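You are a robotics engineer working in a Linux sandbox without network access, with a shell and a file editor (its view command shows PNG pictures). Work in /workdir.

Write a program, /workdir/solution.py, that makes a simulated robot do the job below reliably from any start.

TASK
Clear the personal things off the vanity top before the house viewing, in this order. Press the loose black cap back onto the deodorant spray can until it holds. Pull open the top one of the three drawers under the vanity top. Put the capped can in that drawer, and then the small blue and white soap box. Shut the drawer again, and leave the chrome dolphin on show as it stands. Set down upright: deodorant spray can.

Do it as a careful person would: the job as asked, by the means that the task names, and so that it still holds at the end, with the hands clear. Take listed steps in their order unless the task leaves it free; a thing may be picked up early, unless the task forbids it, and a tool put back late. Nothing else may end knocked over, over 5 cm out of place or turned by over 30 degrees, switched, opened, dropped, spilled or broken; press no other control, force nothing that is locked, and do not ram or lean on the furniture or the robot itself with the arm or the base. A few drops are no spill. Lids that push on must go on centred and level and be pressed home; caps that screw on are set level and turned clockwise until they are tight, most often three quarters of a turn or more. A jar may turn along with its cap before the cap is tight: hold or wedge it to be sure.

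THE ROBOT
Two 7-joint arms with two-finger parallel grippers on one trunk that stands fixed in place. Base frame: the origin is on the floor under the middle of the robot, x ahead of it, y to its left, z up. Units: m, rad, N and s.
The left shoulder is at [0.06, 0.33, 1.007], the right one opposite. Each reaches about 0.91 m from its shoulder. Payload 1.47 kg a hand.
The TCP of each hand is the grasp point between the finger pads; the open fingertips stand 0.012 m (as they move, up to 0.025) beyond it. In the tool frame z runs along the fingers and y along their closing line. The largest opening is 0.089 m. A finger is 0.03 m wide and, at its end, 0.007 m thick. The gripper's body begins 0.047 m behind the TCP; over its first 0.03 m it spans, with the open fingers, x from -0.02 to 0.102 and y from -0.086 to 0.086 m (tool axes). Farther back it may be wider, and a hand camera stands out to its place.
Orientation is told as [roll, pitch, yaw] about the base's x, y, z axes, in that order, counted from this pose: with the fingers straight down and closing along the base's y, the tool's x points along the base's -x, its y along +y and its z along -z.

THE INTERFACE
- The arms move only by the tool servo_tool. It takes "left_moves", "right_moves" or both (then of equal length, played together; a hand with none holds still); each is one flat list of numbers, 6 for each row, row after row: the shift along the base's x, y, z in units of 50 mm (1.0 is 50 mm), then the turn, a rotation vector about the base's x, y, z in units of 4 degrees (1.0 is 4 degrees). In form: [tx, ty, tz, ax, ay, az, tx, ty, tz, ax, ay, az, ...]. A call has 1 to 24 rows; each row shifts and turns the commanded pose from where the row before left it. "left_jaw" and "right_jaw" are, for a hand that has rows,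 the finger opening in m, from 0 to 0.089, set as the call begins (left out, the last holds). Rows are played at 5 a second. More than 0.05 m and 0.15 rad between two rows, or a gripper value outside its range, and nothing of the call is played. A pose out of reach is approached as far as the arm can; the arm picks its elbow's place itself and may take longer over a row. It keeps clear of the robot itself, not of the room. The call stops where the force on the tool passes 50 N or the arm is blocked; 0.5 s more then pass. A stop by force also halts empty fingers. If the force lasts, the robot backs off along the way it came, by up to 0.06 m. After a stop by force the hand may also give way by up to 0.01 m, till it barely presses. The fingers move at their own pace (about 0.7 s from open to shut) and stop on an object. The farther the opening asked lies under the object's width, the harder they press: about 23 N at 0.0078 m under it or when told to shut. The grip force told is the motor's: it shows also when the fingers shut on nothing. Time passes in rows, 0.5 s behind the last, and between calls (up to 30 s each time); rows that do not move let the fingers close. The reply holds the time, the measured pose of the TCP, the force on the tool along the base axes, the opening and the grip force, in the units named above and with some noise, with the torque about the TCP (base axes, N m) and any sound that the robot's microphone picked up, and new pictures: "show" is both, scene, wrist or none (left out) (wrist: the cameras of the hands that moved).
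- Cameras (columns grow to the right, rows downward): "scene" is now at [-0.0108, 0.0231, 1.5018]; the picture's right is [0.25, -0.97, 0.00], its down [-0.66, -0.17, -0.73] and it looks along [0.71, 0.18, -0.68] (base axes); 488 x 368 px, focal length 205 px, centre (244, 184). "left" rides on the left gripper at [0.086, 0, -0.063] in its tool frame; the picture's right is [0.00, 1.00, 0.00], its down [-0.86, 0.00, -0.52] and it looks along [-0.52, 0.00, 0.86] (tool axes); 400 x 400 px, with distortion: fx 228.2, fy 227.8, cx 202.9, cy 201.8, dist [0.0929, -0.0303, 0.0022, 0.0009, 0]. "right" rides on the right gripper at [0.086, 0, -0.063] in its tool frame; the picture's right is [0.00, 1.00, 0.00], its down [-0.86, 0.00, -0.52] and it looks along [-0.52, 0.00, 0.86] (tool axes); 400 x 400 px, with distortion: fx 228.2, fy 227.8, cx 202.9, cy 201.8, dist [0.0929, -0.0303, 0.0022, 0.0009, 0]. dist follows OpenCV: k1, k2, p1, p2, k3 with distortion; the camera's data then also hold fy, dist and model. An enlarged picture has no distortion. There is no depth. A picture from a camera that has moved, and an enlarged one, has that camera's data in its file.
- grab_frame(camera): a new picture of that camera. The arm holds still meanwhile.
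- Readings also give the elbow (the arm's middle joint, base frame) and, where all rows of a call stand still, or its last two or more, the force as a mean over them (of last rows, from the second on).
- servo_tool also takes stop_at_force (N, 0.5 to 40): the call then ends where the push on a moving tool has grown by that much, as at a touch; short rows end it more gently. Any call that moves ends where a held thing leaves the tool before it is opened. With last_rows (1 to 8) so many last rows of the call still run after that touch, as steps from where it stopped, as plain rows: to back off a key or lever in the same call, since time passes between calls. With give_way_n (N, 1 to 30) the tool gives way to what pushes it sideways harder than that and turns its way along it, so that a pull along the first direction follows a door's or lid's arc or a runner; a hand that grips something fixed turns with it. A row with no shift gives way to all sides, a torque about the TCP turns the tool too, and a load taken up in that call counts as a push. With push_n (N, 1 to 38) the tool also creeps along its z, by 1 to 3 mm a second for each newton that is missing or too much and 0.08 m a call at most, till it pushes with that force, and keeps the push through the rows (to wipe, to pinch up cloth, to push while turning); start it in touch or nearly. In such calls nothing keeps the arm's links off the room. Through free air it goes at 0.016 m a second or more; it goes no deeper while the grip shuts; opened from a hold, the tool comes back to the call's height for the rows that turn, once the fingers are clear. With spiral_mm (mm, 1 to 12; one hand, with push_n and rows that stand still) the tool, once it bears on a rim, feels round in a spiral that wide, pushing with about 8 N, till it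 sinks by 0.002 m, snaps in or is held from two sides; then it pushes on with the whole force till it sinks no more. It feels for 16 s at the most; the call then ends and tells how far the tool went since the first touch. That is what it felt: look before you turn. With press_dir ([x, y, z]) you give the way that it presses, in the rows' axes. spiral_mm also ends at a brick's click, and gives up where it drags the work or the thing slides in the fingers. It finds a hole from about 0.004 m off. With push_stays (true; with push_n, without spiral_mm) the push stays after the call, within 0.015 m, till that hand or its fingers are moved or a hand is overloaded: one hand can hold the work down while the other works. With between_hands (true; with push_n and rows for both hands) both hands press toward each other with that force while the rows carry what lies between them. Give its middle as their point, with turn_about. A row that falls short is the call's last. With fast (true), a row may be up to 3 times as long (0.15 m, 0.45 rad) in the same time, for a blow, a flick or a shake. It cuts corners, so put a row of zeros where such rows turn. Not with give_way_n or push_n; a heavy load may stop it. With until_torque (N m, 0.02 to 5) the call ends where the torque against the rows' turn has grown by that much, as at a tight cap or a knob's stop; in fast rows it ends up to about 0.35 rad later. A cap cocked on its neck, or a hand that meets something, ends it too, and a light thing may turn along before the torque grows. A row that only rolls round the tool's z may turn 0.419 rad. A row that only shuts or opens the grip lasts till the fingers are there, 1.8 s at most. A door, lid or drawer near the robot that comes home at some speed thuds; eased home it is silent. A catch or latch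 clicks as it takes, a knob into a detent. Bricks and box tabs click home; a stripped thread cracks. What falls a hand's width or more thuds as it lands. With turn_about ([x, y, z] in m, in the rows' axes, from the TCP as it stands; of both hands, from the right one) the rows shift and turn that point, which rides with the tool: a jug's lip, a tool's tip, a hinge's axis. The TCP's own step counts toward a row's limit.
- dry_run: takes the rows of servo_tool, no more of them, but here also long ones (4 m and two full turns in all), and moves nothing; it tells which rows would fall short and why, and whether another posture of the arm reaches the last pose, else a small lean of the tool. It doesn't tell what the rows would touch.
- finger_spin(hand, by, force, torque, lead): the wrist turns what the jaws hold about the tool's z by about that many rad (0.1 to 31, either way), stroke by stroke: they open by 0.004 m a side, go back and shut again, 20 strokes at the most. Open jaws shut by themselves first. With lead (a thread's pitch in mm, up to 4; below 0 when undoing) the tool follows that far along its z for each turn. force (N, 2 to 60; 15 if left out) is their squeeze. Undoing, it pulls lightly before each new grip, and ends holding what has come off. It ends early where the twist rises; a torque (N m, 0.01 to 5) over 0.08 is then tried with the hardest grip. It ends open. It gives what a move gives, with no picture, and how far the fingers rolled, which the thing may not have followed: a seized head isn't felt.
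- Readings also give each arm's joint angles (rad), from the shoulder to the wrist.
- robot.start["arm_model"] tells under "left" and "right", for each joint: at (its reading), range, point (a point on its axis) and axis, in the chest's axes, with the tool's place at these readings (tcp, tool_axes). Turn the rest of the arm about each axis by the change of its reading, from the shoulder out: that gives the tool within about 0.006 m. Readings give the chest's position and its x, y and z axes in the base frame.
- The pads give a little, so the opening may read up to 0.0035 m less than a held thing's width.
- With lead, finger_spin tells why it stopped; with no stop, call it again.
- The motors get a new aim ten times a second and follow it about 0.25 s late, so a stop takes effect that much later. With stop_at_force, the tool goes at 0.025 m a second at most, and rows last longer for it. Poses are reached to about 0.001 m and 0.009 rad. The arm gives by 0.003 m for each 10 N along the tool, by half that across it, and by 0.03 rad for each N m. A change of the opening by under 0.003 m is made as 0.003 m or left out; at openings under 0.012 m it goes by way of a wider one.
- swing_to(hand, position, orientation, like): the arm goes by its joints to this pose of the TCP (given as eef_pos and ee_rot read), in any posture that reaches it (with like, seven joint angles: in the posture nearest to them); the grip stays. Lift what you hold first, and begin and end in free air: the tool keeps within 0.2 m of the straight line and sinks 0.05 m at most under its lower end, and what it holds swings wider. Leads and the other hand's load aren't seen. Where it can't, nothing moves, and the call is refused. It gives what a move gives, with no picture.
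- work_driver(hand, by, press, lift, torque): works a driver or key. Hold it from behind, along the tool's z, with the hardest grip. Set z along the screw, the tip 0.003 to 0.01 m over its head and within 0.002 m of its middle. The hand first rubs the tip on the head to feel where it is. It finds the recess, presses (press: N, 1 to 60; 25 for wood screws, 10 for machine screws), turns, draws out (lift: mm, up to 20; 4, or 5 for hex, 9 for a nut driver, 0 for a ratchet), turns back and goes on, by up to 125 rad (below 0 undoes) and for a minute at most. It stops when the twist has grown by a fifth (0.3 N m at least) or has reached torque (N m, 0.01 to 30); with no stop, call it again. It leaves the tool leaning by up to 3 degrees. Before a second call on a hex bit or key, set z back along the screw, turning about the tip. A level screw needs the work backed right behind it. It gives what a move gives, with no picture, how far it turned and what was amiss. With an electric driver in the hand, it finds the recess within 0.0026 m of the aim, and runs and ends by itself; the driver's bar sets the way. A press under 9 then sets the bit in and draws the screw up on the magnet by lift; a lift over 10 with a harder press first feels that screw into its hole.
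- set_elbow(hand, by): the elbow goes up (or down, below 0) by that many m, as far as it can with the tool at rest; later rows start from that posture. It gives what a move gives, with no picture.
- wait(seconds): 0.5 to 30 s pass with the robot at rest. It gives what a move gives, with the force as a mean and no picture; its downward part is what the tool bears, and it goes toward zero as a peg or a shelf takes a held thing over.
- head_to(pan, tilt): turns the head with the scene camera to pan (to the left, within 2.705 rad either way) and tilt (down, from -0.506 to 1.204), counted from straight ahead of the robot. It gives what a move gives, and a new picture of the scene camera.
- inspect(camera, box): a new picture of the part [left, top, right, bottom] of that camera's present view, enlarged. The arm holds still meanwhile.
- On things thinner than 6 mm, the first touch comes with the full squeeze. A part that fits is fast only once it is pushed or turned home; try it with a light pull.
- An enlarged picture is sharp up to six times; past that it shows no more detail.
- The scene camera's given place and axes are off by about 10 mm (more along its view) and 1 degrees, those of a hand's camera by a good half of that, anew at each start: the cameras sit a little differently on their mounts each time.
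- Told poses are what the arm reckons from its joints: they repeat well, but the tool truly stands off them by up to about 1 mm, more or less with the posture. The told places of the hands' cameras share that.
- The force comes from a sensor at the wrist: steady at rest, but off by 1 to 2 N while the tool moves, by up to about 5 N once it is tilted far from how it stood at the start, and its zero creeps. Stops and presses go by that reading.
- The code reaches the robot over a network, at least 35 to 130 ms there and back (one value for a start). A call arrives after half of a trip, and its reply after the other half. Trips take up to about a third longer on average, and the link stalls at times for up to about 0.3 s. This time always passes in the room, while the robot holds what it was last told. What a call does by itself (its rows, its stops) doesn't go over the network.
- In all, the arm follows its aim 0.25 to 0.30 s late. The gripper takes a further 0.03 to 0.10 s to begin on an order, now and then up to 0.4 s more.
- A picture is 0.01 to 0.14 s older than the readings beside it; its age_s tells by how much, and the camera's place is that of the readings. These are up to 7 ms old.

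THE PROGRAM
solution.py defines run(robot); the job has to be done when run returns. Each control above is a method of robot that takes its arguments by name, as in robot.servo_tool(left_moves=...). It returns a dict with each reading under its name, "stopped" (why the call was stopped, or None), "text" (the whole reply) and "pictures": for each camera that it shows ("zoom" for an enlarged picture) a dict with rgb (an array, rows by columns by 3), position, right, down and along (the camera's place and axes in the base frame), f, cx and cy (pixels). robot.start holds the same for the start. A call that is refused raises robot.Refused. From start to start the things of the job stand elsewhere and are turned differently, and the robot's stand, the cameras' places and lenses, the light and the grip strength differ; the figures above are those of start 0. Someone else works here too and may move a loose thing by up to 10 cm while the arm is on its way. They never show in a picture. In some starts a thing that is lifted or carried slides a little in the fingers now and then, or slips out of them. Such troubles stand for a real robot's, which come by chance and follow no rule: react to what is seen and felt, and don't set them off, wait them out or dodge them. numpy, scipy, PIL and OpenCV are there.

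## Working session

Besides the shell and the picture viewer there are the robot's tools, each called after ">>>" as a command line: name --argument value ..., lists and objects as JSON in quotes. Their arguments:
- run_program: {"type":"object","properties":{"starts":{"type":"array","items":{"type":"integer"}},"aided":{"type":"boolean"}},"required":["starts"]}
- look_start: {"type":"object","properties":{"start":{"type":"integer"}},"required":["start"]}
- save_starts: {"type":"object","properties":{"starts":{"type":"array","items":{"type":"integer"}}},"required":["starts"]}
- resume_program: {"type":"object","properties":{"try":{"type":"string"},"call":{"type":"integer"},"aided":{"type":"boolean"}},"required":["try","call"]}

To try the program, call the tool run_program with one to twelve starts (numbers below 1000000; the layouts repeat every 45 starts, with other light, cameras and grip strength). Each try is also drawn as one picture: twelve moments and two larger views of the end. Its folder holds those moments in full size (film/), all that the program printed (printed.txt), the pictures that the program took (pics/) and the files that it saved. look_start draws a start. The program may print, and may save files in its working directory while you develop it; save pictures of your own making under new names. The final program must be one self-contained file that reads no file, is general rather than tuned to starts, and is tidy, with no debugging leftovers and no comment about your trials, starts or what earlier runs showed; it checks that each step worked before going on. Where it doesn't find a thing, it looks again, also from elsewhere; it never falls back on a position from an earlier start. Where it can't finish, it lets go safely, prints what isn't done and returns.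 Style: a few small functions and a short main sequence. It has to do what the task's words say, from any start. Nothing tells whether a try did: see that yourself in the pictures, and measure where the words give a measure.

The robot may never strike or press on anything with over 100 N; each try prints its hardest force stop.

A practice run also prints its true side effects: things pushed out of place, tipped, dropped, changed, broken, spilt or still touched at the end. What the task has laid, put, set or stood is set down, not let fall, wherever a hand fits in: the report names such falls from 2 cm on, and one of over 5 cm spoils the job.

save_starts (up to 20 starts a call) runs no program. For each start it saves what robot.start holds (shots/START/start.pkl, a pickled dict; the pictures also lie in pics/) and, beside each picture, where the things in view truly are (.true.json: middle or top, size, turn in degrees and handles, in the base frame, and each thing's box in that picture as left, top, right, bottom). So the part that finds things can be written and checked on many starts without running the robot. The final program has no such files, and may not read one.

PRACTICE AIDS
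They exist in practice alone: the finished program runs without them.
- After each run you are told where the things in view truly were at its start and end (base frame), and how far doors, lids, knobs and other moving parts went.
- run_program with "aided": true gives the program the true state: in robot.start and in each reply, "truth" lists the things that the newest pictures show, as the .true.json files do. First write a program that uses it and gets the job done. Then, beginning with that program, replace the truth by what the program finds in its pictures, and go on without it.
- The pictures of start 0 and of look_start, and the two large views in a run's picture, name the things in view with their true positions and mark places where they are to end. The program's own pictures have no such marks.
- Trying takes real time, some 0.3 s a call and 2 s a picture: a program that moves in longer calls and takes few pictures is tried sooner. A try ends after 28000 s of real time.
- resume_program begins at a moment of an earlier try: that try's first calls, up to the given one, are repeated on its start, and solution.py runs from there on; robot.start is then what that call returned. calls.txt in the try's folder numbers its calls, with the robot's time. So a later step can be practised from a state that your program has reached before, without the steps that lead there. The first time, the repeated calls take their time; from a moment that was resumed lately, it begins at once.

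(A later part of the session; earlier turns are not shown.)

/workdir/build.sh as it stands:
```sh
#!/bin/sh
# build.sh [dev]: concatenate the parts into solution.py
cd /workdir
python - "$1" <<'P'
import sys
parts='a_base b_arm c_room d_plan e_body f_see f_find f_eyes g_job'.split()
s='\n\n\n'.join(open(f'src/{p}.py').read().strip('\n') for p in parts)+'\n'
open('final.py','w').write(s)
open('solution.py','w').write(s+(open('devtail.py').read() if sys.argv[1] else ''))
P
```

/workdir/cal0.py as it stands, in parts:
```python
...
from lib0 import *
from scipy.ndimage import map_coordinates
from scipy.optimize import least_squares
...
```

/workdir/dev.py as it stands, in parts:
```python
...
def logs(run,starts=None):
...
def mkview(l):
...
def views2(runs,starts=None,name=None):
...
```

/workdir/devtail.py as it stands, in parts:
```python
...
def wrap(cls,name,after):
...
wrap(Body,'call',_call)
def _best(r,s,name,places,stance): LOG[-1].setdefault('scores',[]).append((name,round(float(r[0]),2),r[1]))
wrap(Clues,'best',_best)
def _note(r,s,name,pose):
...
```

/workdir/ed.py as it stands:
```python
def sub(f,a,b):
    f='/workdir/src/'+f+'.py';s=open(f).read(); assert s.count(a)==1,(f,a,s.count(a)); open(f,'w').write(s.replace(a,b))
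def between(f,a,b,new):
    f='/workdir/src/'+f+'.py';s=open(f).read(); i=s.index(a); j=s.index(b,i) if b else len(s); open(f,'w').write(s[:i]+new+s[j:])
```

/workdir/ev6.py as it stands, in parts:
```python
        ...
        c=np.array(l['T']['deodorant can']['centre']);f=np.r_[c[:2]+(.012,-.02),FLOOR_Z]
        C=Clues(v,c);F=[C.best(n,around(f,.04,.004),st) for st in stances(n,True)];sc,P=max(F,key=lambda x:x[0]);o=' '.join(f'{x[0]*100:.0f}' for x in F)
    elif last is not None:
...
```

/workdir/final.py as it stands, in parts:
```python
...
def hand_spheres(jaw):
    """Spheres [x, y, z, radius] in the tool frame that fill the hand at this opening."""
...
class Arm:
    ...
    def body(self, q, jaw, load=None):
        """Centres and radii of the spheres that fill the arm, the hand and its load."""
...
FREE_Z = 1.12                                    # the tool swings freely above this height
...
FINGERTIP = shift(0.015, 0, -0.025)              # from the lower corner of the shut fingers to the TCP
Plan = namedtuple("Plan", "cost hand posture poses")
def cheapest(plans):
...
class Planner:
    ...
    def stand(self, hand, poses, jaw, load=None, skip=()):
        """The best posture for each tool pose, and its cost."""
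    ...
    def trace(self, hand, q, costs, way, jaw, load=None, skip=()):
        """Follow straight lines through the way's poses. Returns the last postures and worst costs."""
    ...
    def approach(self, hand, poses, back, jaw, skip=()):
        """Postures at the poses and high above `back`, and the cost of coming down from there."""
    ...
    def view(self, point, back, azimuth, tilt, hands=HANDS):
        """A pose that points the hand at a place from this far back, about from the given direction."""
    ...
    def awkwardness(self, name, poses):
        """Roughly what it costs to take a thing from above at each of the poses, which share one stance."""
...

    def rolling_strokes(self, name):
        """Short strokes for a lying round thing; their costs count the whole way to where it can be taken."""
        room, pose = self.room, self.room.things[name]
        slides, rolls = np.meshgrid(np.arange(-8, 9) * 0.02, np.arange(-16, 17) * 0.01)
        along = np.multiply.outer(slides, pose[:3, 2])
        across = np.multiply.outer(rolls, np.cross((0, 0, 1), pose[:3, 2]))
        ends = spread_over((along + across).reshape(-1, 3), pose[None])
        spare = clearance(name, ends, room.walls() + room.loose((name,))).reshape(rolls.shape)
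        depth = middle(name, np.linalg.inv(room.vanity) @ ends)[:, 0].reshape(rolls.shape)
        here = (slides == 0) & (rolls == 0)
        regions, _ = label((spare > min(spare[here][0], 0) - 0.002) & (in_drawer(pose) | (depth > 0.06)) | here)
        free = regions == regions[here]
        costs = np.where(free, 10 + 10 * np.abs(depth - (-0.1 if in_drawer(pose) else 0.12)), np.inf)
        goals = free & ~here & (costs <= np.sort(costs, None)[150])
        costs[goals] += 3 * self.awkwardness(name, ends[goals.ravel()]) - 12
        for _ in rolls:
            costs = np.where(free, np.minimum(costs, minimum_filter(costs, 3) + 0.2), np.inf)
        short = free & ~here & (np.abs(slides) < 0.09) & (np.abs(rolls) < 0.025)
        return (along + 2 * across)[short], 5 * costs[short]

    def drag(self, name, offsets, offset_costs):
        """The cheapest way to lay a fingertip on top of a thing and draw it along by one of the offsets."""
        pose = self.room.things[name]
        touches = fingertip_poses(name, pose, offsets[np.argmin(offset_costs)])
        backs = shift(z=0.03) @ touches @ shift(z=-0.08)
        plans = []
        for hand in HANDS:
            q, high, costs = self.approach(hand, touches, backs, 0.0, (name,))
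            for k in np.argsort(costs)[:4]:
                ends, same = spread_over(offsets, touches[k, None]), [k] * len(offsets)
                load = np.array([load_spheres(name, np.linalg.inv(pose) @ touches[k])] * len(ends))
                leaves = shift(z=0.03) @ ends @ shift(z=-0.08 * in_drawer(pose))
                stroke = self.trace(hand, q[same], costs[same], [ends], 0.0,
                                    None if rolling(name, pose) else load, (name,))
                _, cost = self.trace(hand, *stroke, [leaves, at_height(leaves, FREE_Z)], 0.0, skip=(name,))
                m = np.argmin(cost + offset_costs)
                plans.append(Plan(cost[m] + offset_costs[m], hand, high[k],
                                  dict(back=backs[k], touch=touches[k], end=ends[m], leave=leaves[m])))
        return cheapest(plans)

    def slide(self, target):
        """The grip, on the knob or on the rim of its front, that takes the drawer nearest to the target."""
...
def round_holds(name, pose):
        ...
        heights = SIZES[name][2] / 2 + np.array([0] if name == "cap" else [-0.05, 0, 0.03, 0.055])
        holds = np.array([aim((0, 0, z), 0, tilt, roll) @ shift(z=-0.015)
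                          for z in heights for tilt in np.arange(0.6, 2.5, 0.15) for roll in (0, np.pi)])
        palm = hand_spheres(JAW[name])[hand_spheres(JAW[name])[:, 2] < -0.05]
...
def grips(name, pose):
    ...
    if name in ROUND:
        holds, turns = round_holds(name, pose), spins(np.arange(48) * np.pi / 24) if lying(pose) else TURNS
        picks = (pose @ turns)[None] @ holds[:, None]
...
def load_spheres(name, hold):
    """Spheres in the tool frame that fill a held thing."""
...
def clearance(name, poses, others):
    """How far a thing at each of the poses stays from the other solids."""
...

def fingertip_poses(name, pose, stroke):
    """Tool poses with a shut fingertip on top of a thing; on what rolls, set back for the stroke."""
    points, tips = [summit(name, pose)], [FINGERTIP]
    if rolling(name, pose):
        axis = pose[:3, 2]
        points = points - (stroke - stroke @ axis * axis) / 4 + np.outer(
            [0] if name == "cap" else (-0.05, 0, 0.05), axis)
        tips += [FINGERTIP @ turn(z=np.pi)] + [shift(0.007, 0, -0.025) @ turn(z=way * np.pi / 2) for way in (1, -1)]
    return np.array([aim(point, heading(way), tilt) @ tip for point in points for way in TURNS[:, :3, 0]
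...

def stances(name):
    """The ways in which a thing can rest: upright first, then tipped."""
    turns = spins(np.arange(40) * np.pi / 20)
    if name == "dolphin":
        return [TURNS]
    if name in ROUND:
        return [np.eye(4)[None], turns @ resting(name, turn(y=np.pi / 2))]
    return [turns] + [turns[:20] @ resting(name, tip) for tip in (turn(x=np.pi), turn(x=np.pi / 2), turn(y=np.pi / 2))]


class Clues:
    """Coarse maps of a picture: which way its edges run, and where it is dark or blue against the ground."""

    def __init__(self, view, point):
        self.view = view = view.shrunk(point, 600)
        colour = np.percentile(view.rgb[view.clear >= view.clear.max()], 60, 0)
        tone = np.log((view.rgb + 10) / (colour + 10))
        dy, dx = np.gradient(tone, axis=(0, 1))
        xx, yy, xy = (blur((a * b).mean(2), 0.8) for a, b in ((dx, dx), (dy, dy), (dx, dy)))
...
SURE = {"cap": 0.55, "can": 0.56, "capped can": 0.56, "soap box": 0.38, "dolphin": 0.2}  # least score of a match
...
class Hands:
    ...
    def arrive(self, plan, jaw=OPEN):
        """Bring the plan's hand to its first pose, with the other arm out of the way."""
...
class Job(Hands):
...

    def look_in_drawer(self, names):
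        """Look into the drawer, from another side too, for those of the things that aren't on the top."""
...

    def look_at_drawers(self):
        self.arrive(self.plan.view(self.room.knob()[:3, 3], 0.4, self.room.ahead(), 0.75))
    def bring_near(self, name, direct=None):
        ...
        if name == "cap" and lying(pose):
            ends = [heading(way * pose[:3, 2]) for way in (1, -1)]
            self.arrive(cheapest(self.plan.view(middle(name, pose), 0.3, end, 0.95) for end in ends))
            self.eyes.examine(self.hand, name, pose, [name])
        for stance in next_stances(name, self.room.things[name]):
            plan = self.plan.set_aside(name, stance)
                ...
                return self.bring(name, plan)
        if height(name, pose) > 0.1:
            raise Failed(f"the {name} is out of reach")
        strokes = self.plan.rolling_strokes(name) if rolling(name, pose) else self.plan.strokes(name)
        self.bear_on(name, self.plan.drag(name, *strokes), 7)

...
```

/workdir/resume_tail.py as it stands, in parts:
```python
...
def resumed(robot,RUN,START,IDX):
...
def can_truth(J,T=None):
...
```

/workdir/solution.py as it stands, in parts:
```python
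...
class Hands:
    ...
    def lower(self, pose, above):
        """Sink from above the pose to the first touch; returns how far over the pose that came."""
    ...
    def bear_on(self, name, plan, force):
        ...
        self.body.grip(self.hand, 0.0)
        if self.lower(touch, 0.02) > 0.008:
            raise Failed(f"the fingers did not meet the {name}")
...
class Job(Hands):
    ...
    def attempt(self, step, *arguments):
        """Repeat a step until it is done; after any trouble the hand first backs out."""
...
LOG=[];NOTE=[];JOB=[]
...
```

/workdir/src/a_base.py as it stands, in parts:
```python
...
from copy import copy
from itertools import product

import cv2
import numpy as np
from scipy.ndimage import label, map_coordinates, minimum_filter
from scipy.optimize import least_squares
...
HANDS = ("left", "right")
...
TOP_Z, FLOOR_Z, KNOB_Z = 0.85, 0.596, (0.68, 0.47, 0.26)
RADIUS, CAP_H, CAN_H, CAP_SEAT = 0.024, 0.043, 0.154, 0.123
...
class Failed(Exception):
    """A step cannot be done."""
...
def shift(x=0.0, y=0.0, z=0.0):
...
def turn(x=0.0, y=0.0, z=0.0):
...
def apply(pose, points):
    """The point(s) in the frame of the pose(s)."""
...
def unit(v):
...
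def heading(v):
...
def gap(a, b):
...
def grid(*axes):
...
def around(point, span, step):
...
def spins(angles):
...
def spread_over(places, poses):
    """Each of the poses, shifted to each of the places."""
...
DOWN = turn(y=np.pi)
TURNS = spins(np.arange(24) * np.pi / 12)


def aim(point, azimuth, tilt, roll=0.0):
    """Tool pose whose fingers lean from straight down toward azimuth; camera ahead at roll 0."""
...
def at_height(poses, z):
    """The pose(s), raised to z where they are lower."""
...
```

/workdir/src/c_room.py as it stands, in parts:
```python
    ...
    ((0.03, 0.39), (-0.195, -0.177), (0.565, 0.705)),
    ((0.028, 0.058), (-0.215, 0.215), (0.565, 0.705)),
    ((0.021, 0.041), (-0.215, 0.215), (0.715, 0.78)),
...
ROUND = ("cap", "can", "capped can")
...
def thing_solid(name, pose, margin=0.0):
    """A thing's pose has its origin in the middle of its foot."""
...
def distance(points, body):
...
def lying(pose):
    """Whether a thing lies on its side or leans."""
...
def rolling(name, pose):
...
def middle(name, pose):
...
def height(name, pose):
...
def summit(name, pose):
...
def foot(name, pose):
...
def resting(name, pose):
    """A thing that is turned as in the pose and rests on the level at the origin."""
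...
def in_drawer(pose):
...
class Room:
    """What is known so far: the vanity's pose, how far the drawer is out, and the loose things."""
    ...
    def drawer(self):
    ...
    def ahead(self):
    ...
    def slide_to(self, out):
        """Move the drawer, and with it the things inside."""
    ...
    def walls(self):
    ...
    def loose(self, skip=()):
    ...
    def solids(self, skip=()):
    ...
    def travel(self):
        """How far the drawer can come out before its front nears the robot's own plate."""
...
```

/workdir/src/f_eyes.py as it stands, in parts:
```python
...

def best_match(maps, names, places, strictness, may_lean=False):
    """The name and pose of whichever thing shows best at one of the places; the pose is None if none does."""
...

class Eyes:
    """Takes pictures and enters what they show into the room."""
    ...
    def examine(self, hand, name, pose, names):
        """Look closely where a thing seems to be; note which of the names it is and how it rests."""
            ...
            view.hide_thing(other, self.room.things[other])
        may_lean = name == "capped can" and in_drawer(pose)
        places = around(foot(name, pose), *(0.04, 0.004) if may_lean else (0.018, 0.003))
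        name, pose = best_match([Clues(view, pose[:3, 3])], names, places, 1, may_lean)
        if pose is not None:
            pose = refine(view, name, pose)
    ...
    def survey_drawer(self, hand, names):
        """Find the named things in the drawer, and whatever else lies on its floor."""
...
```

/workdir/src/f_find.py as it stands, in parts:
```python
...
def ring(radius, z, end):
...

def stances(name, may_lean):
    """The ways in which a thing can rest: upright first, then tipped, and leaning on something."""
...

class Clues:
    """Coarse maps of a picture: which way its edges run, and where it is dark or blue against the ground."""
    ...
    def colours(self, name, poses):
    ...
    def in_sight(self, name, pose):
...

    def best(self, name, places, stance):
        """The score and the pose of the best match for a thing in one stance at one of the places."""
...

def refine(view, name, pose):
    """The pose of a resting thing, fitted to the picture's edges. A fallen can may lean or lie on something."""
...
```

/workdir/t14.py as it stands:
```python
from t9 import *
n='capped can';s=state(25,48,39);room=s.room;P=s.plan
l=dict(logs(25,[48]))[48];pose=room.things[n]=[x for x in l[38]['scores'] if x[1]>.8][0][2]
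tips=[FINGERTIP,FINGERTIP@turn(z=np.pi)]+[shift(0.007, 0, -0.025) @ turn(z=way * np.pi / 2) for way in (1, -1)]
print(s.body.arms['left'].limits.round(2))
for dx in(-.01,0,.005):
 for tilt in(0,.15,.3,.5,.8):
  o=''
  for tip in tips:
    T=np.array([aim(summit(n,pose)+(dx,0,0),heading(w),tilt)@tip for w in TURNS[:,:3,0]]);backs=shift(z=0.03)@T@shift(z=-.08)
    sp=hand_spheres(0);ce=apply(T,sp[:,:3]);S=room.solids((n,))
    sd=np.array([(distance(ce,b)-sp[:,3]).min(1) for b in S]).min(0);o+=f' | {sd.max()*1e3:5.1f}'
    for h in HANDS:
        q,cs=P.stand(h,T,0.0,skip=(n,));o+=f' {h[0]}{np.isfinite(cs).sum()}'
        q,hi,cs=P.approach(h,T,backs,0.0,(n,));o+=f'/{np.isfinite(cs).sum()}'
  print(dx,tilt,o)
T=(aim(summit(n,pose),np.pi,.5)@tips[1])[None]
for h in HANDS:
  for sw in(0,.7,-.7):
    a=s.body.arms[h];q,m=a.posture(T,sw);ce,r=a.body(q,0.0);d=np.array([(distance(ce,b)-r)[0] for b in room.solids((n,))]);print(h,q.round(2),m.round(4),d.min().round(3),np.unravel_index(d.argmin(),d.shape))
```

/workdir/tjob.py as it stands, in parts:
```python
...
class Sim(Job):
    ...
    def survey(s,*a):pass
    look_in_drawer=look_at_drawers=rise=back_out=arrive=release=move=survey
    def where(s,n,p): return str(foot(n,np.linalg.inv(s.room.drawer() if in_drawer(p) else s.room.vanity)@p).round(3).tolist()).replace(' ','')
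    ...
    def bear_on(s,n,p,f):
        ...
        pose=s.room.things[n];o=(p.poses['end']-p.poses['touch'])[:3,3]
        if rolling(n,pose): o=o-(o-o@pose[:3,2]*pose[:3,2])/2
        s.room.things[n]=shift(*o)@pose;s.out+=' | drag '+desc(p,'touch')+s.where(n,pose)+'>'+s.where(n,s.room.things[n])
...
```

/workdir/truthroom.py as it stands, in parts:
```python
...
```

```bash
cd /workdir && python - <<'E'
from ed import *
between('f_find','def stances(name, may_lean)','class Clues','''def stances(name):
    """The ways in which a thing can rest on the level: upright first, then tipped."""
    turns = spins(np.arange(40) * np.pi / 20)
    if name == "dolphin":
        return [TURNS]
    if name in ROUND:
        return [np.eye(4)[None], turns @ resting(name, turn(y=np.pi / 2))]
    return [turns] + [turns[:20] @ resting(name, tip) for tip in (turn(x=np.pi), turn(x=np.pi / 2), turn(y=np.pi / 2))]


def leaning_poses(name, places, walls):
    """The poses over these places in which a round thing, either end up, leans on one of the walls."""
    tilts = np.radians(np.r_[20:75:6, 106:161:6])
    poses = spread_over(places, np.concatenate([FINE_TURNS @ resting(name, turn(y=tilt)) for tilt in tilts]))
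    return poses[np.abs(clearance(name, poses, walls) - 0.002) < 0.008]


''')
sub('a_base','TURNS = spins(np.arange(24) * np.pi / 12)\n','FINE_TURNS = spins(np.arange(48) * np.pi / 24)\nTURNS = FINE_TURNS[::2]\n')
sub('d_plan','spins(np.arange(48) * np.pi / 24) if lying(pose)','FINE_TURNS if lying(pose)')
between('f_find','    def best(self, name, places, stance)','def refine(','''    def best_of(self, name, poses, turnable):
        """The score and the pose of the best match for a thing at or right beside one of the poses."""
        if not len(poses):
            return 0.0, np.eye(4)
        _, pose = self.fittest(name, poses)
        turns = spins(np.arange(-0.08, 0.09, 0.02) if turnable else [0]) @ resting(name, pose)
        return self.fittest(name, spread_over(around(foot(name, pose), 0.003, 0.001), turns))

    def best(self, name, places, stance):
        """The same for a thing in one stance at one of the places."""
        places = places[self.view.frames(self.view.project(places + middle(name, stance[0])))]
        if len(places):
            rough = self.colours(name, spread_over(places, stance[::3])).reshape(len(places), -1).max(1)
            places = places[(rough > 0.4 * rough.max()) & (rough > 0.1)]
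        return self.best_of(name, spread_over(places, stance), len(stance) > 1)


''')
between('f_eyes','def best_match(','class Eyes','''def best_match(maps, names, places, strictness, walls=()):
    """The name and pose of whichever thing shows best at one of the places; the pose is None if none does."""
    found = [(*clues.best(name, places, stance), name)
             for clues in maps for name in names for stance in stances(name)]
    if walls and max(match[0] for match in found) < 0.8:
        found += [(*clues.best_of(name, leaning_poses(name, places, walls), True), name)
                  for clues in maps for name in names]
    score, pose, name = max(found, key=lambda match: match[0])
    return name, pose if score > strictness * SURE[name] else None


''')
sub('a_base','from itertools import product\n','')
sub('f_eyes','''        may_lean = name == "capped can" and in_drawer(pose)
        places = around(foot(name, pose), *(0.04, 0.004) if may_lean else (0.018, 0.003))
        name, pose = best_match([Clues(view, pose[:3, 3])], names, places, 1, may_lean)
''','''        walls = self.room.walls() * (name == "capped can" and in_drawer(pose))
        places = around(foot(name, pose), *(0.048, 0.004) if walls else (0.018, 0.003))
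        name, pose = best_match([Clues(view, pose[:3, 3])], names, places, 1, walls)
''')
s=open('ev6.py').read()
s=s.replace("F=[C.best(n,around(f,.04,.004),st) for st in stances(n,True)];","R=Room();R.vanity,R.out=l['vanity'],l['out'];LP=leaning_poses(n,around(f,.048,.004),R.walls());F=[C.best(n,around(f,.048,.004),st) for st in stances(n)]+[C.best_of(n,LP[LP[:,2,2]*k>0],True) for k in(1,-1)];")
open('ev6.py','w').write(s)
s=open('devtail.py').read()
s=s.replace("def _best(r,s,name,places,stance):","def _best(r,s,name,poses,turnable):").replace("wrap(Clues,'best',_best)","wrap(Clues,'best_of',_best)")
open('devtail.py','w').write(s)
E
export OMP_NUM_THREADS=1 OPENBLAS_NUM_THREADS=1; python ev6.py "[(25,[50,58]),(27,[48])]" > /tmp/a.txt & python ev6.py "[(25,[87]),(22,[48])]" > /tmp/b.txt; wait; cat /tmp/a.txt; grep exami /tmp/b.txt
```

```text
25/50/29 exami 46 45 71 60 err [-1. -1.  1.] tilt 44/45 ang 1 -> err [-1.  1.  2.] tilt 46/45 ang 1 9.5s
25/50/30 track 0.76 sight 1.00 err [1. 2. 2.] tilt 46/45 ang 1 -> err [0. 1. 0.] tilt 45/45 ang 0 0.6s
25/50/32 exami 46 45 71 59 err [-2. -1.  1.] tilt 44/45 ang 1 -> err [-1. -1. -2.] tilt 44/45 ang 1 9.7s
25/50/33 track 0.74 sight 1.00 err [-2. -0. -2.] tilt 44/45 ang 1 -> err [-0.  1.  0.] tilt 45/45 ang 0 0.7s
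25/50/35 exami 46 45 71 61 err [-1. -1.  1.] tilt 44/45 ang 1 -> err [-1.  1.  2.] tilt 46/45 ang 1 9.2s
25/50/36 track 0.79 sight 1.00 err [0. 1. 2.] tilt 46/45 ang 1 -> err [-0.  1.  1.] tilt 45/45 ang 0 0.7s
25/50/47 exami 46 44 71 59 err [-1. -2.  1.] tilt 44/45 ang 1 -> err [-1.  0.  2.] tilt 45/45 ang 1 10.2s
25/50/48 track 0.79 sight 1.00 err [0. 1. 2.] tilt 45/45 ang 1 -> err [-1. -0.  0.] tilt 45/45 ang 0 0.6s
25/58/29 exami 83 29 87 87 err [27. -7.  4.] tilt 20/0 ang 20 -> err [25. -4. 12.] tilt 18/0 ang 18 7.7s
25/58/31 exami 83 30 87 87 err [22. -3. 15.] tilt 160/0 ang 160 -> err [23. -4. 11.] tilt 161/0 ang 161 7.7s
25/58/40 exami 82 29 87 88 err [22. -3. 15.] tilt 160/0 ang 160 -> err [23. -3. 11.] tilt 161/0 ang 161 7.6s
27/48/1 exami 41 81 60 63 err [0. 2. 0.] tilt 90/90 -> err [0. 1. 2.] tilt 90/90 8.4s
27/48/2 track 0.76 sight 1.00 err [-6.  1.  2.] tilt 90/90 ang 0 -> err [-5.  2.  5.] tilt 88/90 ang 2 0.7s
27/48/4 exami 30 81 67 69 err [0. 3. 0.] tilt 90/90 -> err [-1.  1.  3.] tilt 90/90 8.3s
27/48/5 track 0.73 sight 1.00 err [-6. -2.  3.] tilt 90/90 ang 1 -> err [-4.  0.  4.] tilt 88/90 ang 2 0.8s
27/48/7 exami 31 59 56 49 err [-3. 19.  0.] tilt 90/90 -> err [-4. 17. 15.] tilt 96/90 8.6s
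27/48/8 track 0.64 sight 1.00 err [-2. 13. 15.] tilt 96/90 ang 6 -> err [-3. 12. 12.] tilt 88/90 ang 3 0.7s
25/87/29 exami 24 83 62 76 err [-3.  2.  0.] tilt 90/90 -> err [-2.  0.  3.] tilt 91/90 9.5s
25/87/32 exami 27 83 68 62 err [-3.  1.  0.] tilt 90/90 -> err [-3.  0.  3.] tilt 91/90 9.0s
25/87/35 exami 32 79 61 61 err [-2.  2.  0.] tilt 90/90 -> err [-2. -0.  3.] tilt 91/90 9.3s
22/48/29 exami 15 78 58 46 err [-2.  2.  0.] tilt 90/90 -> err [-2.  1.  2.] tilt 91/90 8.8s
22/48/32 exami 26 79 67 63 err [0. 2. 0.] tilt 90/90 -> err [-1.  1.  2.] tilt 91/90 9.2s
22/48/35 exami 40 79 69 68 err [-1.  3.  0.] tilt 90/90 -> err [-2.  2.  2.] tilt 90/90 9.5s
22/48/47 exami 22 77 55 49 err [-0.  2.  0.] tilt 90/90 -> err [-2.  1.  2.] tilt 90/90 9.4s
```

```bash
cd /workdir && cat > ev8.py <<'E'
# can vs capped can on the top: scores from logged pictures
from dev import *
R={}
for run in eval(sys.argv[1]):
  for l in views2([run]):
    T=l['T']
    if l['name'].split(' ',1)[-1] not in('capped can','can') or 'deodorant can' not in T or T['deodorant can']['tilt']>3: continue
    c=np.array(T['deodorant can']['centre']);f=np.r_[c[:2],TOP_Z if c[2]>.8 else FLOOR_Z]
    capped='lid' in T and np.linalg.norm(T['lid']['centre']-c-(0,0,.0675))<.01
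    if l['load'] or (not capped and 'capped' in l['name'] and 'track' in l['name']): continue
    v=mkview(l);C=Clues(v,c);true='capped can' if capped else 'can'
    F={n:C.best(n,around(f,.018,.003),np.eye(4)[None]) for n in('can','capped can')}
    s=C.in_sight(true,shift(*f))
    if s<.6: continue
    P=refine(v,true,F[true][1]);e=np.linalg.norm(P[:2,3]-f[:2])*1e3
    R.setdefault((l['name'].split()[0],true,c[2]>.8),[]).append((F[true][0]/s,F[true][0]-F['can' if capped else 'capped can'][0],e,l['id']))
for k,v in R.items():
    a=np.array([x[:3] for x in v]);print(k,len(v),'score',np.percentile(a[:,0],[0,10,50]).round(2),'margin',np.percentile(a[:,1],[0,10,50]).round(2),'err',np.percentile(a[:,2],[50,90,100]).round(1),v[a[:,0].argmin()][3],v[a[:,1].argmin()][3])
E
export OMP_NUM_THREADS=1 OPENBLAS_NUM_THREADS=1; ls runs | tail -32 | tr '\n' ' '; python ev8.py "[25]" > /tmp/a.txt & python ev8.py "[22,21]" > /tmp/b.txt; wait; cat /tmp/a.txt /tmp/b.txt; python mm.py 27 3 48 6,7,8
```

```text
017_start5 017_start7 017_start8 018_start0 018_start5 019_start0 019_start11 020_start10 020_start3 020_start46 020_start5 020_start7 020_start8 021_start13 021_start2 021_start44 021_start9 022_start45 022_start47 022_start48 022_start56 022_start59 022_start79 023_start79 024_start45 025_start48 025_start50 025_start53 025_start58 025_start67 025_start87 027_start48 ('examine', 'can', np.True_) 11 score [0.4  0.41 0.67] margin [-0.4  -0.4   0.58] err [ 2.7 13.5 13.7] 25/87/22 25/87/22
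('examine', 'capped can', np.True_) 9 score [0.76 0.77 0.8 ] margin [0.39 0.39 0.44] err [1.4 2.9 3.1] 25/87/42 25/58/16
('track', 'capped can', np.True_) 20 score [0.72 0.77 0.88] margin [0.4  0.42 0.67] err [0.8 2.4 3.1] 25/87/47 25/58/27
('examine', 'capped can', np.False_) 13 score [0.81 0.81 0.84] margin [0.45 0.46 0.51] err [2.9 4.  4.9] 25/53/31 25/53/31
('examine', 'can', np.True_) 21 score [0.41 0.43 0.67] margin [-0.41 -0.4   0.6 ] err [ 2.6  6.7 15.5] 21/44/14 21/44/14
('examine', 'capped can', np.True_) 18 score [0.78 0.78 0.81] margin [0.39 0.39 0.41] err [1.4 3.  4.6] 21/13/21 21/13/21
('track', 'capped can', np.True_) 31 score [0.72 0.75 0.9 ] margin [0.33 0.4  0.72] err [1.  2.6 4. ] 22/79/27 21/44/23
('examine', 'capped can', np.False_) 49 score [0.79 0.8  0.82] margin [0.39 0.44 0.46] err [ 2.2 12.  12.3] 21/13/30 22/59/113
```

View /workdir/v/a.png

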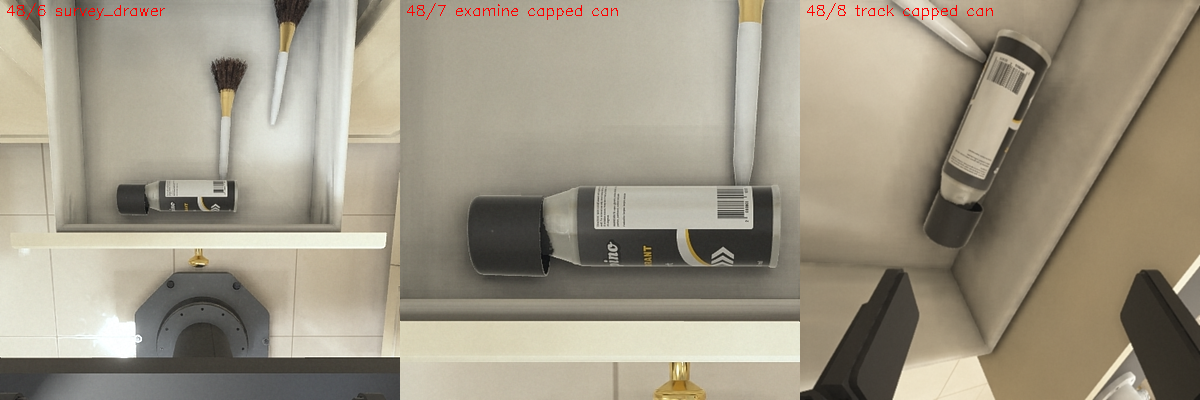

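```bash
cd /workdir && python - <<'E'
from ed import *
sub('f_eyes','''    if walls and max(match[0] for match in found) < 0.8:
        found += [(*clues.best_of(name, leaning_poses(name, places, walls), True), name)
                  for clues in maps for name in names]
    score, pose, name = max(found, key=lambda match: match[0])
''','''    score, pose, name = max(found, key=lambda match: match[0])
    if walls and score < 0.75:
        leaning = maps[0].best_of(name, leaning_poses(name, places, walls), True)
        score, pose = leaning if leaning[0] > score + 0.05 else (score, pose)
''')
sub('c_room','((0.028, 0.058), (-0.215','((0.028, 0.055), (-0.215')
sub('d_plan','''        holds = np.array([aim((0, 0, z), 0, tilt, roll) @ shift(z=-0.015)
                          for z in heights for tilt in np.arange(0.6, 2.5, 0.15) for roll in (0, np.pi)])''','''        shy, least = (0.015, 0.6) if abs(pose[2, 2]) < 0.3 else (0.0, 0.0)
        holds = np.array([aim((0, 0, z), 0, tilt, roll) @ shift(z=-shy)
                          for z in heights for tilt in np.arange(least, np.pi - least, 0.15) for roll in (0, np.pi)])''')
between('d_plan','    def rolling_strokes(','    def slide(self','''    def rolling_strokes(self, name):
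        """Short strokes for a lying round thing; their costs count the whole way to where it can be taken."""
        room, pose = self.room, self.room.things[name]
        slides, rolls = np.meshgrid(np.arange(-8, 9) * 0.02, np.arange(-16, 17) * 0.01)
        axes = turn(z=heading(pose[:3, 2]))[:3, :2].T
        ends = spread_over(np.dstack([slides, rolls]).reshape(-1, 2) @ axes, pose[None])
        spare = clearance(name, ends, room.walls() + room.loose((name,))).reshape(rolls.shape)
        depth = middle(name, np.linalg.inv(room.vanity) @ ends)[:, 0].reshape(rolls.shape)
        here = (slides == 0) & (rolls == 0)
        tolls = 0.2 + 300 * np.maximum(0.002 - spare, 0) + (0 if in_drawer(pose) else 100 * (depth < 0.06))
        ways = np.where((spare > -0.002) & ~here, spread_costs(np.where(here, 0, np.inf), tolls), np.inf)
        goals = ways < np.sort(ways, None)[150]
        costs = np.where(goals, 10 * np.abs(depth - (-0.1 if in_drawer(pose) else 0.12)), np.inf)
        costs[goals] += 3 * self.awkwardness(name, ends[goals.ravel()])
        short = (np.abs(slides) < 0.09) & (np.abs(rolls) < 0.025) & ~here
        costs = spread_costs(costs, tolls) + spread_costs(np.where(here, 0, np.inf), tolls - 0.2)
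        return np.dstack([slides, 2 * rolls])[short] @ axes, 5 * costs[short]

    def drag(self, name, offsets, offset_costs):
        """The cheapest way to lay a fingertip on top of a thing and draw it along by one of the offsets."""
        touches = fingertip_poses(name, self.room.things[name], offsets[np.argmin(offset_costs)])
        return cheapest(self.drag_with(hand, name, touches, offsets, offset_costs) for hand in HANDS)

    def drag_with(self, hand, name, touches, offsets, offset_costs):
        pose, backs = self.room.things[name], shift(z=0.03) @ touches @ shift(z=-0.08)
        q, high, costs = self.approach(hand, touches, backs, 0.0, (name,))
        a, b = np.divmod(np.argsort(costs[:, None] + offset_costs, None)[:600], len(offsets))
        ends = touches[a]
        ends[:, :3, 3] += offsets[b]
        leaves = shift(z=0.03) @ ends @ shift(z=-0.08 * in_drawer(pose))
        loads = np.array([load_spheres(name, np.linalg.inv(pose) @ touch) for touch in touches[a]])
        q, costs = self.trace(hand, q[a], costs[a], [ends], 0.0, None if rolling(name, pose) else loads, (name,))
        _, costs = self.trace(hand, q, costs, [leaves, at_height(leaves, FREE_Z)], 0.0, skip=(name,))
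        k = np.argmin(costs + offset_costs[b])
        return Plan(costs[k] + offset_costs[b[k]], hand, high[a[k]],
                    dict(back=backs[a[k]], touch=touches[a[k]], end=ends[k], leave=leaves[k]))

''')
between('d_plan','def fingertip_poses(',None,'''def spread_costs(costs, tolls):
    """For each cell of a map, the least sum of a cell's cost and the tolls on the way between the two."""
    for _ in costs:
        costs = np.minimum(costs, minimum_filter(costs, 3) + tolls)
    return costs


def fingertip_poses(name, pose, stroke):
    """Tool poses with a shut fingertip on top of a thing; on a can, at several places of its body."""
    points, tips = [summit(name, pose)], [FINGERTIP]
    if rolling(name, pose):
        side = turn(z=heading(pose[:3, 2]))[:3, 1]
        up = np.cross(pose[:3, 2], side)
        spots = apply(pose, grid([0], [0], [CAP_H / 2] if name == "cap" else (0.03, 0.075, 0.105))) + RADIUS * up
        points = [spot + lead * (stroke @ side) * side for spot in spots for lead in (-0.2, 0.1)]
        tips += [FINGERTIP @ turn(z=np.pi)] + [shift(0.007, 0, -0.025) @ turn(z=way * np.pi / 2) for way in (1, -1)]
    return np.array([aim(point, heading(way), tilt) @ tip for point in points for way in TURNS[:, :3, 0]
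                     for tilt in (0.3, 0.5, 0.8, 1.0, 1.15, 1.3) for tip in tips])
''')
sub('a_base','import label, map_coordinates','import map_coordinates')
between('g_job','    def look_in_drawer(','    def look_at_drawers','''    def look_closer(self, name, headings, tilt):
        """Examine a thing from close by, looking along whichever of the headings is handiest."""
        pose = self.room.things[name]
        self.arrive(cheapest(self.plan.view(middle(name, pose), 0.3, way, tilt) for way in headings))
        self.eyes.examine(self.hand, name, pose, [name])

    def look_in_drawer(self, names):
        """Look into the drawer for those of the things that aren't on the top; at a fallen can also from the side."""
        room, left_at = self.room, self.room.things.get("capped can", np.eye(4))
        names = [name for name in names if name not in room.things or in_drawer(room.things[name])]
        point = apply(room.drawer(), (0.03 + room.out / 2, 0, FLOOR_Z))
        for tilt in (0.35, 0.65):
            self.arrive(self.plan.view(point, 0.55, room.ahead(), tilt))
            for name in names:
                room.things.pop(name, None)
            self.eyes.survey_drawer(self.hand, names)
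            names = [name for name in names if name not in room.things]
            if not names:
                break
        can = room.things.get("capped can", left_at)
        if gap(can, left_at) > 0.01:
            side = np.sign((middle("capped can", can) - point) @ room.vanity[:3, 1])
            self.look_closer("capped can", [room.ahead() + side * np.pi / 2], 0.8)

''')
sub('g_job','''            ends = [heading(way * pose[:3, 2]) for way in (1, -1)]
            self.arrive(cheapest(self.plan.view(middle(name, pose), 0.3, end, 0.95) for end in ends))
            self.eyes.examine(self.hand, name, pose, [name])
''','''            self.look_closer(name, [heading(way * pose[:3, 2]) for way in (1, -1)], 0.95)
''')
sub('g_job','''        if height(name, pose) > 0.1:
            raise Failed(f"the {name} is out of reach")
        strokes = self.plan.rolling_strokes(name) if rolling(name, pose) else self.plan.strokes(name)
        self.bear_on(name, self.plan.drag(name, *strokes), 7)''','''        if rolling(name, pose):
            return self.bear_on(name, self.plan.drag(name, *self.plan.rolling_strokes(name)), 5)
        if height(name, pose) > 0.1:
            raise Failed(f"the {name} is out of reach")
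        self.bear_on(name, self.plan.drag(name, *self.plan.strokes(name)), 7)''')
s=open('tjob.py').read()
s=s.replace("o=o-(o-o@pose[:3,2]*pose[:3,2])/2","a=unit(pose[:3,2]*(1,1,0));o=o-(o-o@a*a)/2").replace("look_in_drawer=look_at_drawers=","look_closer=look_in_drawer=look_at_drawers=")
open('tjob.py','w').write(s)
open('tlean.py','w').write('''from t9 import *
n='capped can'
def show(s,tag):
    room=s.room;V=np.linalg.inv(room.drawer())@room.things[n];t=time.time();s.out='';s.do(('stow',n))
    print(tag,middle(n,V)[:2].round(3),round(np.degrees(heading(V[:3,2]))),'tilt',round(np.degrees(np.arccos(V[2,2]))),s.out,f'{time.time()-t:.0f}s',flush=True)
def true_state(run,start,i):
    s=state(run,start,i);T={t['name']:t for t in dict(logs(run,[start]))[start][i]['truth'][::-1]};c=np.array(T['deodorant can']['centre']);a=unit(T['lid']['centre']-c)
    s.room.things[n]=shift(*c-.077*a)@turn(z=heading(a))@turn(y=np.arccos(a[2]));return s
if __name__=='__main__':
 for k in map(int,sys.argv[1:]):
  if k<0:
    for a in((25,50,30),(25,87,30),(27,48,2),(22,48,30)): show(true_state(*a),a)
    continue
  rng=np.random.default_rng(k)
  for j in range(8):
    s=Sim(k);room=s.room;del room.things['cap'],room.things['can'];room.slide_to(room.travel())
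    while 1:
        f=np.array([.12,-.105])+rng.normal(0,.025,2);p=room.drawer()@shift(*f,FLOOR_Z)@turn(z=rng.uniform(0,6.3))@turn(y=rng.uniform(.35,1.2));p=shift(z=FLOOR_Z-foot(n,p)[2])@p
        pts=apply(p,np.vstack([ring(.0233,z,0).points for z in np.arange(0,.167,.004)]))
        d=[distance(pts,b).min() for b in room.walls()]
        if 0<min(d)<.002: break
    room.things[n]=p;show(s,k)
''')
E
export OMP_NUM_THREADS=1 OPENBLAS_NUM_THREADS=1; python tlean.py -1 8 > /tmp/a.txt 2>&1 & python tlean.py 0 5 > /tmp/b.txt 2>&1; wait; cat /tmp/a.txt /tmp/b.txt
```

```text
(25, 50, 30) [ 0.086 -0.117] -104 tilt 45  | drag l c56.0 t+0.0[0.086,-0.117,0.595]>[0.116,-0.042,0.595] | capped can r c1.8 t+0.2-0.5 IN[0.12,-0.105,0.596] 42s
(25, 87, 30) [0.106 0.029] 89 tilt 90  | drag l c14.4 t+0.0[0.106,0.029,0.596]>[0.127,0.069,0.596] | capped can r c4.1 t-0.2+1.4 IN[0.14,-0.135,0.596] 33s
(27, 48, 2) [0.077 0.024] 90 tilt 90  | drag r c8.4 t-0.0[0.077,0.024,0.596]>[0.097,0.084,0.596] | drag l c6.0 t-0.0[0.097,0.084,0.596]>[0.117,0.084,0.596] | capped can l c3.6 t+0.4-1.2 top[0.06,-0.3,0.85] | capped can r c2.0 t+0.5+0.5 IN[0.12,-0.105,0.596] 36s
(22, 48, 30) [0.114 0.004] 95 tilt 90  | capped can l c4.4 t+0.1+1.7 top[0.06,0.18,0.85] | capped can l c1.7 t+0.5+0.5 IN[0.12,-0.105,0.596] 34s
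8 [ 0.162 -0.143] -39 tilt 30  | capped can r c1.9 t+0.3+0.7 IN[0.12,-0.105,0.596] 25s
8 [ 0.121 -0.116] -23 tilt 36  | capped can r c1.6 t+0.5+0.9 IN[0.14,-0.105,0.596] 29s
8 [ 0.162 -0.131] -18 tilt 68  | capped can r c3.5 t+0.2+1.3 IN[0.14,-0.135,0.596] 2s
8 [ 0.12  -0.115] 83 tilt 29  | capped can r c1.5 t+0.6+0.1 IN[0.12,-0.105,0.596] 33s
8 [ 0.089 -0.038] 108 tilt 42  | capped can r c2.7 t+0.1-0.5 IN[0.12,-0.105,0.596] 6s
8 [ 0.113 -0.08 ] 153 tilt 42  | capped can r c2.3 t-0.5-0.9 IN[0.14,-0.105,0.596] 18s
8 [ 0.122 -0.133] -110 tilt 35  | capped can r c2.2 t+0.5+1.0 IN[0.14,-0.105,0.596] 17s
8 [ 0.148 -0.141] -28 tilt 39  | capped can r c2.2 t+0.8+1.3 IN[0.14,-0.105,0.596] 15s
0 [ 0.158 -0.147] -8 tilt 45  | capped can l c2.9 t-0.4-1.1 IN[0.14,-0.105,0.596] 6s
0 [ 0.08  -0.033] 93 tilt 28  | capped can r c2.2 t+0.1-0.0 IN[0.12,-0.105,0.596] 18s
0 [ 0.122 -0.116] -60 tilt 46  | capped can l c1.9 t+0.3+1.0 IN[0.14,-0.105,0.596] 30s
0 [ 0.178 -0.118] -31 tilt 66  | capped can l c4.6 t-0.1-1.2 IN[0.14,-0.105,0.596] 4s
0 [ 0.144 -0.128] 28 tilt 39  | capped can l c1.8 t+0.9+0.9 IN[0.14,-0.105,0.596] 18s
0 [ 0.095 -0.035] 103 tilt 57  | drag l c2.9 t+0.5[0.095,-0.035,0.596]>[0.128,-0.089,0.596] | capped can l c1.7 t+0.3-0.6 IN[0.12,-0.105,0.596] 44s
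0 [ 0.118 -0.097] 96 tilt 52  | capped can l c1.9 t+0.3-0.5 IN[0.12,-0.105,0.596] 35s
0 [ 0.085 -0.118] -134 tilt 21  | capped can l c2.8 t+0.0+0.3 IN[0.12,-0.105,0.596] 18s
5 [ 0.087 -0.087] 122 tilt 29  | capped can r c2.5 t+0.0-0.3 IN[0.12,-0.105,0.596] 15s
5 [ 0.098 -0.025] 114 tilt 48  | capped can r c2.8 t+0.1-0.6 IN[0.12,-0.105,0.596] 10s
5 [ 0.192 -0.143] -9 tilt 58  | capped can r c4.5 t+1.0+1.6 top[0.06,-0.18,0.85] | capped can l c2.0 t+0.5+0.5 IN[0.12,-0.105,0.596] 16s
5 [ 0.166 -0.124] -31 tilt 52  | capped can r c2.3 t+0.4+1.2 IN[0.16,-0.135,0.596] 9s
5 [ 0.145 -0.145] -49 tilt 23  | capped can l c1.8 t+0.2+0.6 IN[0.12,-0.105,0.596] 43s
5 [ 0.102 -0.082] 110 tilt 60  | capped can l c3.4 t+0.1-0.9 IN[0.14,-0.105,0.596] 6s
5 [ 0.162 -0.13 ] -51 tilt 40  | capped can l c2.2 t+0.4+1.0 IN[0.14,-0.105,0.596] 21s
5 [ 0.131 -0.028] 37 tilt 65  | capped can r c1.9 t+0.2-0.9 IN[0.14,-0.105,0.596] 21s
```

```bash
cd /workdir && grep -n "" runs/025_start50/calls.txt | sed -n 112,132p | tr '\n' ';'; cat > x2.py <<'E'

def _seen(r,s,names): print(f'{s.body.state["t"]:.0f} #{len(LOG)-1}',can_truth(s))
wrap(Job,'look_in_drawer',_seen)
for _n in('bring','bear_on'): wrap(Hands,_n,lambda r,s,name,plan,*a,_n=_n:print('  ',_n,name,((plan.poses['end']-plan.poses['touch'])[:3,3]@s.room.vanity[:3,:3]).round(3) if _n=='bear_on' else foot(name,np.linalg.inv(s.room.drawer())@plan.poses['goal']).round(3)))
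def _run(robot):
    J=resumed(robot,*WHERE);J.room.things.pop('capped can',None)
    try: J.attempt(J.stow,'capped can');print('DONE')
    except Failed as e: print('NOT DONE',e)
E
./build.sh dev; cat resume_tail.py >> solution.py; sed 's/WHERE/(25,50,28)/' x2.py >> solution.py
```

```text
112:112 281.3 s servo_tool;113:113 281.4 s inspect;114:114 283.0 s servo_tool;115:115 284.7 s servo_tool;116:116 284.8 s inspect;117:117 288.0 s servo_tool;118:118 288.1 s inspect;119:119 290.4 s servo_tool;120:120 291.6 s servo_tool;121:121 295.9 s servo_tool;122:122 297.5 s servo_tool;123:123 299.5 s swing_to;124:124 304.0 s swing_to;125:125 305.2 s swing_to;126:126 307.0 s servo_tool;127:127 308.0 s servo_tool;128:128 308.1 s inspect;129:129 310.2 s inspect;130:130 316.4 s swing_to;131:131 318.4 s swing_to;132:132 321.2 s swing_to;
```

>>> resume_program --try "025_start50" --call 127 --aided true

```text
start 50: the program ran to its end; ended at 730 s after 143 calls; force stops 0; side effects: deodorant tipped; picture: runs/028_start50/film.png
truly, at the start (base frame, m): deodorant can middle [0.631, -0.075, 0.927], turned -88.0 degrees; vanity top drawer middle [0.693, 0.01, 0.638], slid to 0.0 (shut 0.0, open 0.293); soap box middle [0.644, 0.142, 0.867], turned 110.0 degrees
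truly, at the end (base frame, m): deodorant can middle [0.343, -0.105, 0.668], turned -155.0 degrees; vanity top drawer middle [0.417, 0.01, 0.638], slid to 0.2757 (shut 0.0, open 0.293); vanity top drawer top [0.478, 0.01, 0.596], turned -90.0 degrees; soap box middle [0.644, 0.142, 0.867], turned 110.0 degrees; lid middle [0.331, -0.151, 0.715], turned 145.0 degrees
truly, parts that move: vanity top drawer slides from 0 (shut) to 293 (open) mm: 0 at the start, 0 to 275.7 on the way, 275.7 at the end; vanity middle drawer slides from 0 (shut) to 293 (open) mm: 0 at the start, 0 to 0 on the way, 0 at the end; side basin cold tap turns from 0 (shut) to 90 (open) degrees: 0 at the start, 0 to 0 on the way, 0 at the end
330 #2 can [ 0.087 -0.113  0.667] tilt 45 head -104 brushes [ 0.204 -0.039]/-2 [ 0.293 -0.122]/-6
 trouble 364.6 #3 the fingers did not meet the capped can
379 #5 can [ 0.087 -0.113  0.667] tilt 45 head -104 brushes 
 trouble 426.2 #6 the fingers did not meet the capped can
449 #8 can [ 0.087 -0.113  0.667] tilt 45 head -105 brushes 
 trouble 483.4 #9 the fingers did not meet the capped can
496 #11 can [ 0.086 -0.113  0.667] tilt 45 head -104 brushes 
 trouble 529.3 #12 the fingers did not meet the capped can
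541 #14 can [ 0.086 -0.113  0.667] tilt 45 head -104 brushes 
 trouble 574.4 #15 the fingers did not meet the capped can
586 #17 can [ 0.087 -0.113  0.667] tilt 45 head -105 brushes 
 trouble 619.2 #18 the fingers did not meet the capped can
631 #20 can [ 0.087 -0.113  0.668] tilt 45 head -104 brushes 
 trouble 665.2 #21 the fingers did not meet the capped can
677 #23 can [ 0.088 -0.113  0.668] tilt 45 head -105 brushes 
 trouble 723.3 #24 the fingers did not meet the capped can
 trouble 729.5 #24 the fingers did not meet the capped can
NOT DONE the fingers did not meet the capped can
 t 729.5 pics 25 real 398
```

```bash
cd /workdir && grep -E "lower|STOP" runs/028_start50/notes.txt | head -4; cat > t15.py <<'E'
from tlean import *
s=true_state(25,50,30);room=s.room;pose=room.things[n];P=s.plan
S=room.solids((n,))
for jaw in(.062,.056):
  for shy in(0,.008,.015):
    o=''
    for z in(.033,.083,.113,.138,.15):
        holds=np.array([aim((0,0,z),0,t,r)@shift(z=-shy) for t in np.arange(0,2.5,.15) for r in(0,np.pi)])
        palm=hand_spheres(jaw)[hand_spheres(jaw)[:,2]<-.05];holds=holds[(distance(apply(holds,palm[:,:3]),thing_solid(n,np.eye(4)))-palm[:,3]).min(1)>.004]
        picks=((pose@FINE_TURNS)[None]@holds[:,None]).reshape(-1,4,4)
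        sp=hand_spheres(jaw);c=apply(picks,sp[:,:3]);d=np.array([(distance(c,b)-sp[:,3]).min(1) for b in S]);sd=d.min(0);k=sd.argmax()
        o+=f' | {sd.max()*1e3:5.1f} t{np.arccos(-(np.linalg.inv(pose)@picks[k])[2,2]):.1f} s{d[:,k].argmin()}'+''.join(f' {h[0]}{np.isfinite(P.stand(h,picks,jaw,skip=(n,))[1]).sum()}' for h in HANDS)
    print(jaw,shy,o)
E
export OMP_NUM_THREADS=1 OPENBLAS_NUM_THREADS=1; python t15.py
```

```text
365 lower 0.0122 [-0.4 -0.5 12.2]
426 lower 0.0101 [ 0.7 -0.2 10.1]
483 lower 0.0113 [ 0.5 -0.2 11.3]
529 lower 0.0107 [ 0.9  0.2 10.7]
0.062 0  |   0.9 t0.9 s16 l0 r0 |   6.7 t1.6 s0 l0 r0 |  -2.1 t1.9 s16 l0 r0 |  -6.4 t2.1 s15 l0 r0 |  -7.0 t0.5 s15 l0 r0
0.062 0.008  |   5.3 t1.9 s16 l2 r2 |  11.2 t1.8 s16 l0 r0 |   2.9 t2.1 s15 l0 r0 |  -2.4 t2.2 s15 l0 r0 |  -4.6 t1.5 s17 l0 r0
0.062 0.015  |   9.7 t1.9 s20 l7 r7 |  11.6 t1.8 s0 l0 r0 |   6.1 t2.1 s15 l0 r0 |   1.4 t2.1 s16 l0 r0 |  -0.8 t1.7 s15 l0 r0
0.056 0  |   2.5 t0.9 s16 l1 r1 |   6.7 t1.6 s0 l0 r0 |  -2.3 t1.9 s16 l0 r0 |  -5.6 t2.1 s15 l0 r0 |  -6.9 t1.3 s17 l0 r0
0.056 0.008  |   7.1 t1.9 s16 l5 r5 |  11.4 t1.8 s16 l0 r0 |   4.2 t1.9 s15 l0 r0 |  -1.3 t2.2 s15 l0 r0 |  -3.0 t1.3 s17 l0 r0
0.056 0.015  |   9.7 t1.9 s20 l8 r7 |  11.6 t1.8 s0 l0 r0 |   7.9 t2.1 s18 l0 r0 |   1.4 t1.9 s16 l0 r0 |   0.9 t1.5 s15 l0 r0
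```

```bash
cd /workdir && python - <<'E'
from ed import *
sub('d_plan','''        shy, least = (0.015, 0.6) if abs(pose[2, 2]) < 0.3 else (0.0, 0.0)
        holds = np.array([aim((0, 0, z), 0, tilt, roll) @ shift(z=-shy)
                          for z in heights for tilt in np.arange(least, np.pi - least, 0.15) for roll in (0, np.pi)])''','''        holds = np.array([aim((0, 0, z), 0, tilt, roll) @ shift(z=-0.015 * np.sin(tilt))
                          for z in heights for tilt in np.arange(0, np.pi, 0.15) for roll in (0, np.pi)])''')
sub('g_job','if self.lower(touch, 0.02) > 0.008:','if self.lower(touch, 0.025) > 0.008 + 0.015 * rolling(name, self.room.things[name]):')
E
export OMP_NUM_THREADS=1 OPENBLAS_NUM_THREADS=1; python tlean.py -1; ./build.sh dev; cat resume_tail.py >> solution.py; sed 's/WHERE/(25,50,28)/' x2.py >> solution.py
```

```text
(25, 50, 30) [ 0.086 -0.117] -104 tilt 45  | drag l c56.0 t+0.0[0.086,-0.117,0.595]>[0.116,-0.042,0.595] | capped can r c1.8 t+0.2-0.5 IN[0.12,-0.105,0.596] 48s
(25, 87, 30) [0.106 0.029] 89 tilt 90  | drag l c14.4 t+0.0[0.106,0.029,0.596]>[0.127,0.069,0.596] | capped can r c4.1 t-0.2+1.3 IN[0.14,-0.135,0.596] 32s
(27, 48, 2) [0.077 0.024] 90 tilt 90  | drag r c8.4 t-0.0[0.077,0.024,0.596]>[0.097,0.084,0.596] | drag l c6.0 t-0.0[0.097,0.084,0.596]>[0.117,0.084,0.596] | capped can l c3.6 t+0.1+1.6 top[0.06,-0.24,0.85] | capped can r c2.0 t+0.5+0.5 IN[0.12,-0.105,0.596] 33s
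(22, 48, 30) [0.114 0.004] 95 tilt 90  | capped can l c4.4 t+0.1+1.6 top[0.06,0.18,0.85] | capped can l c1.7 t+0.5+0.5 IN[0.12,-0.105,0.596] 28s
```

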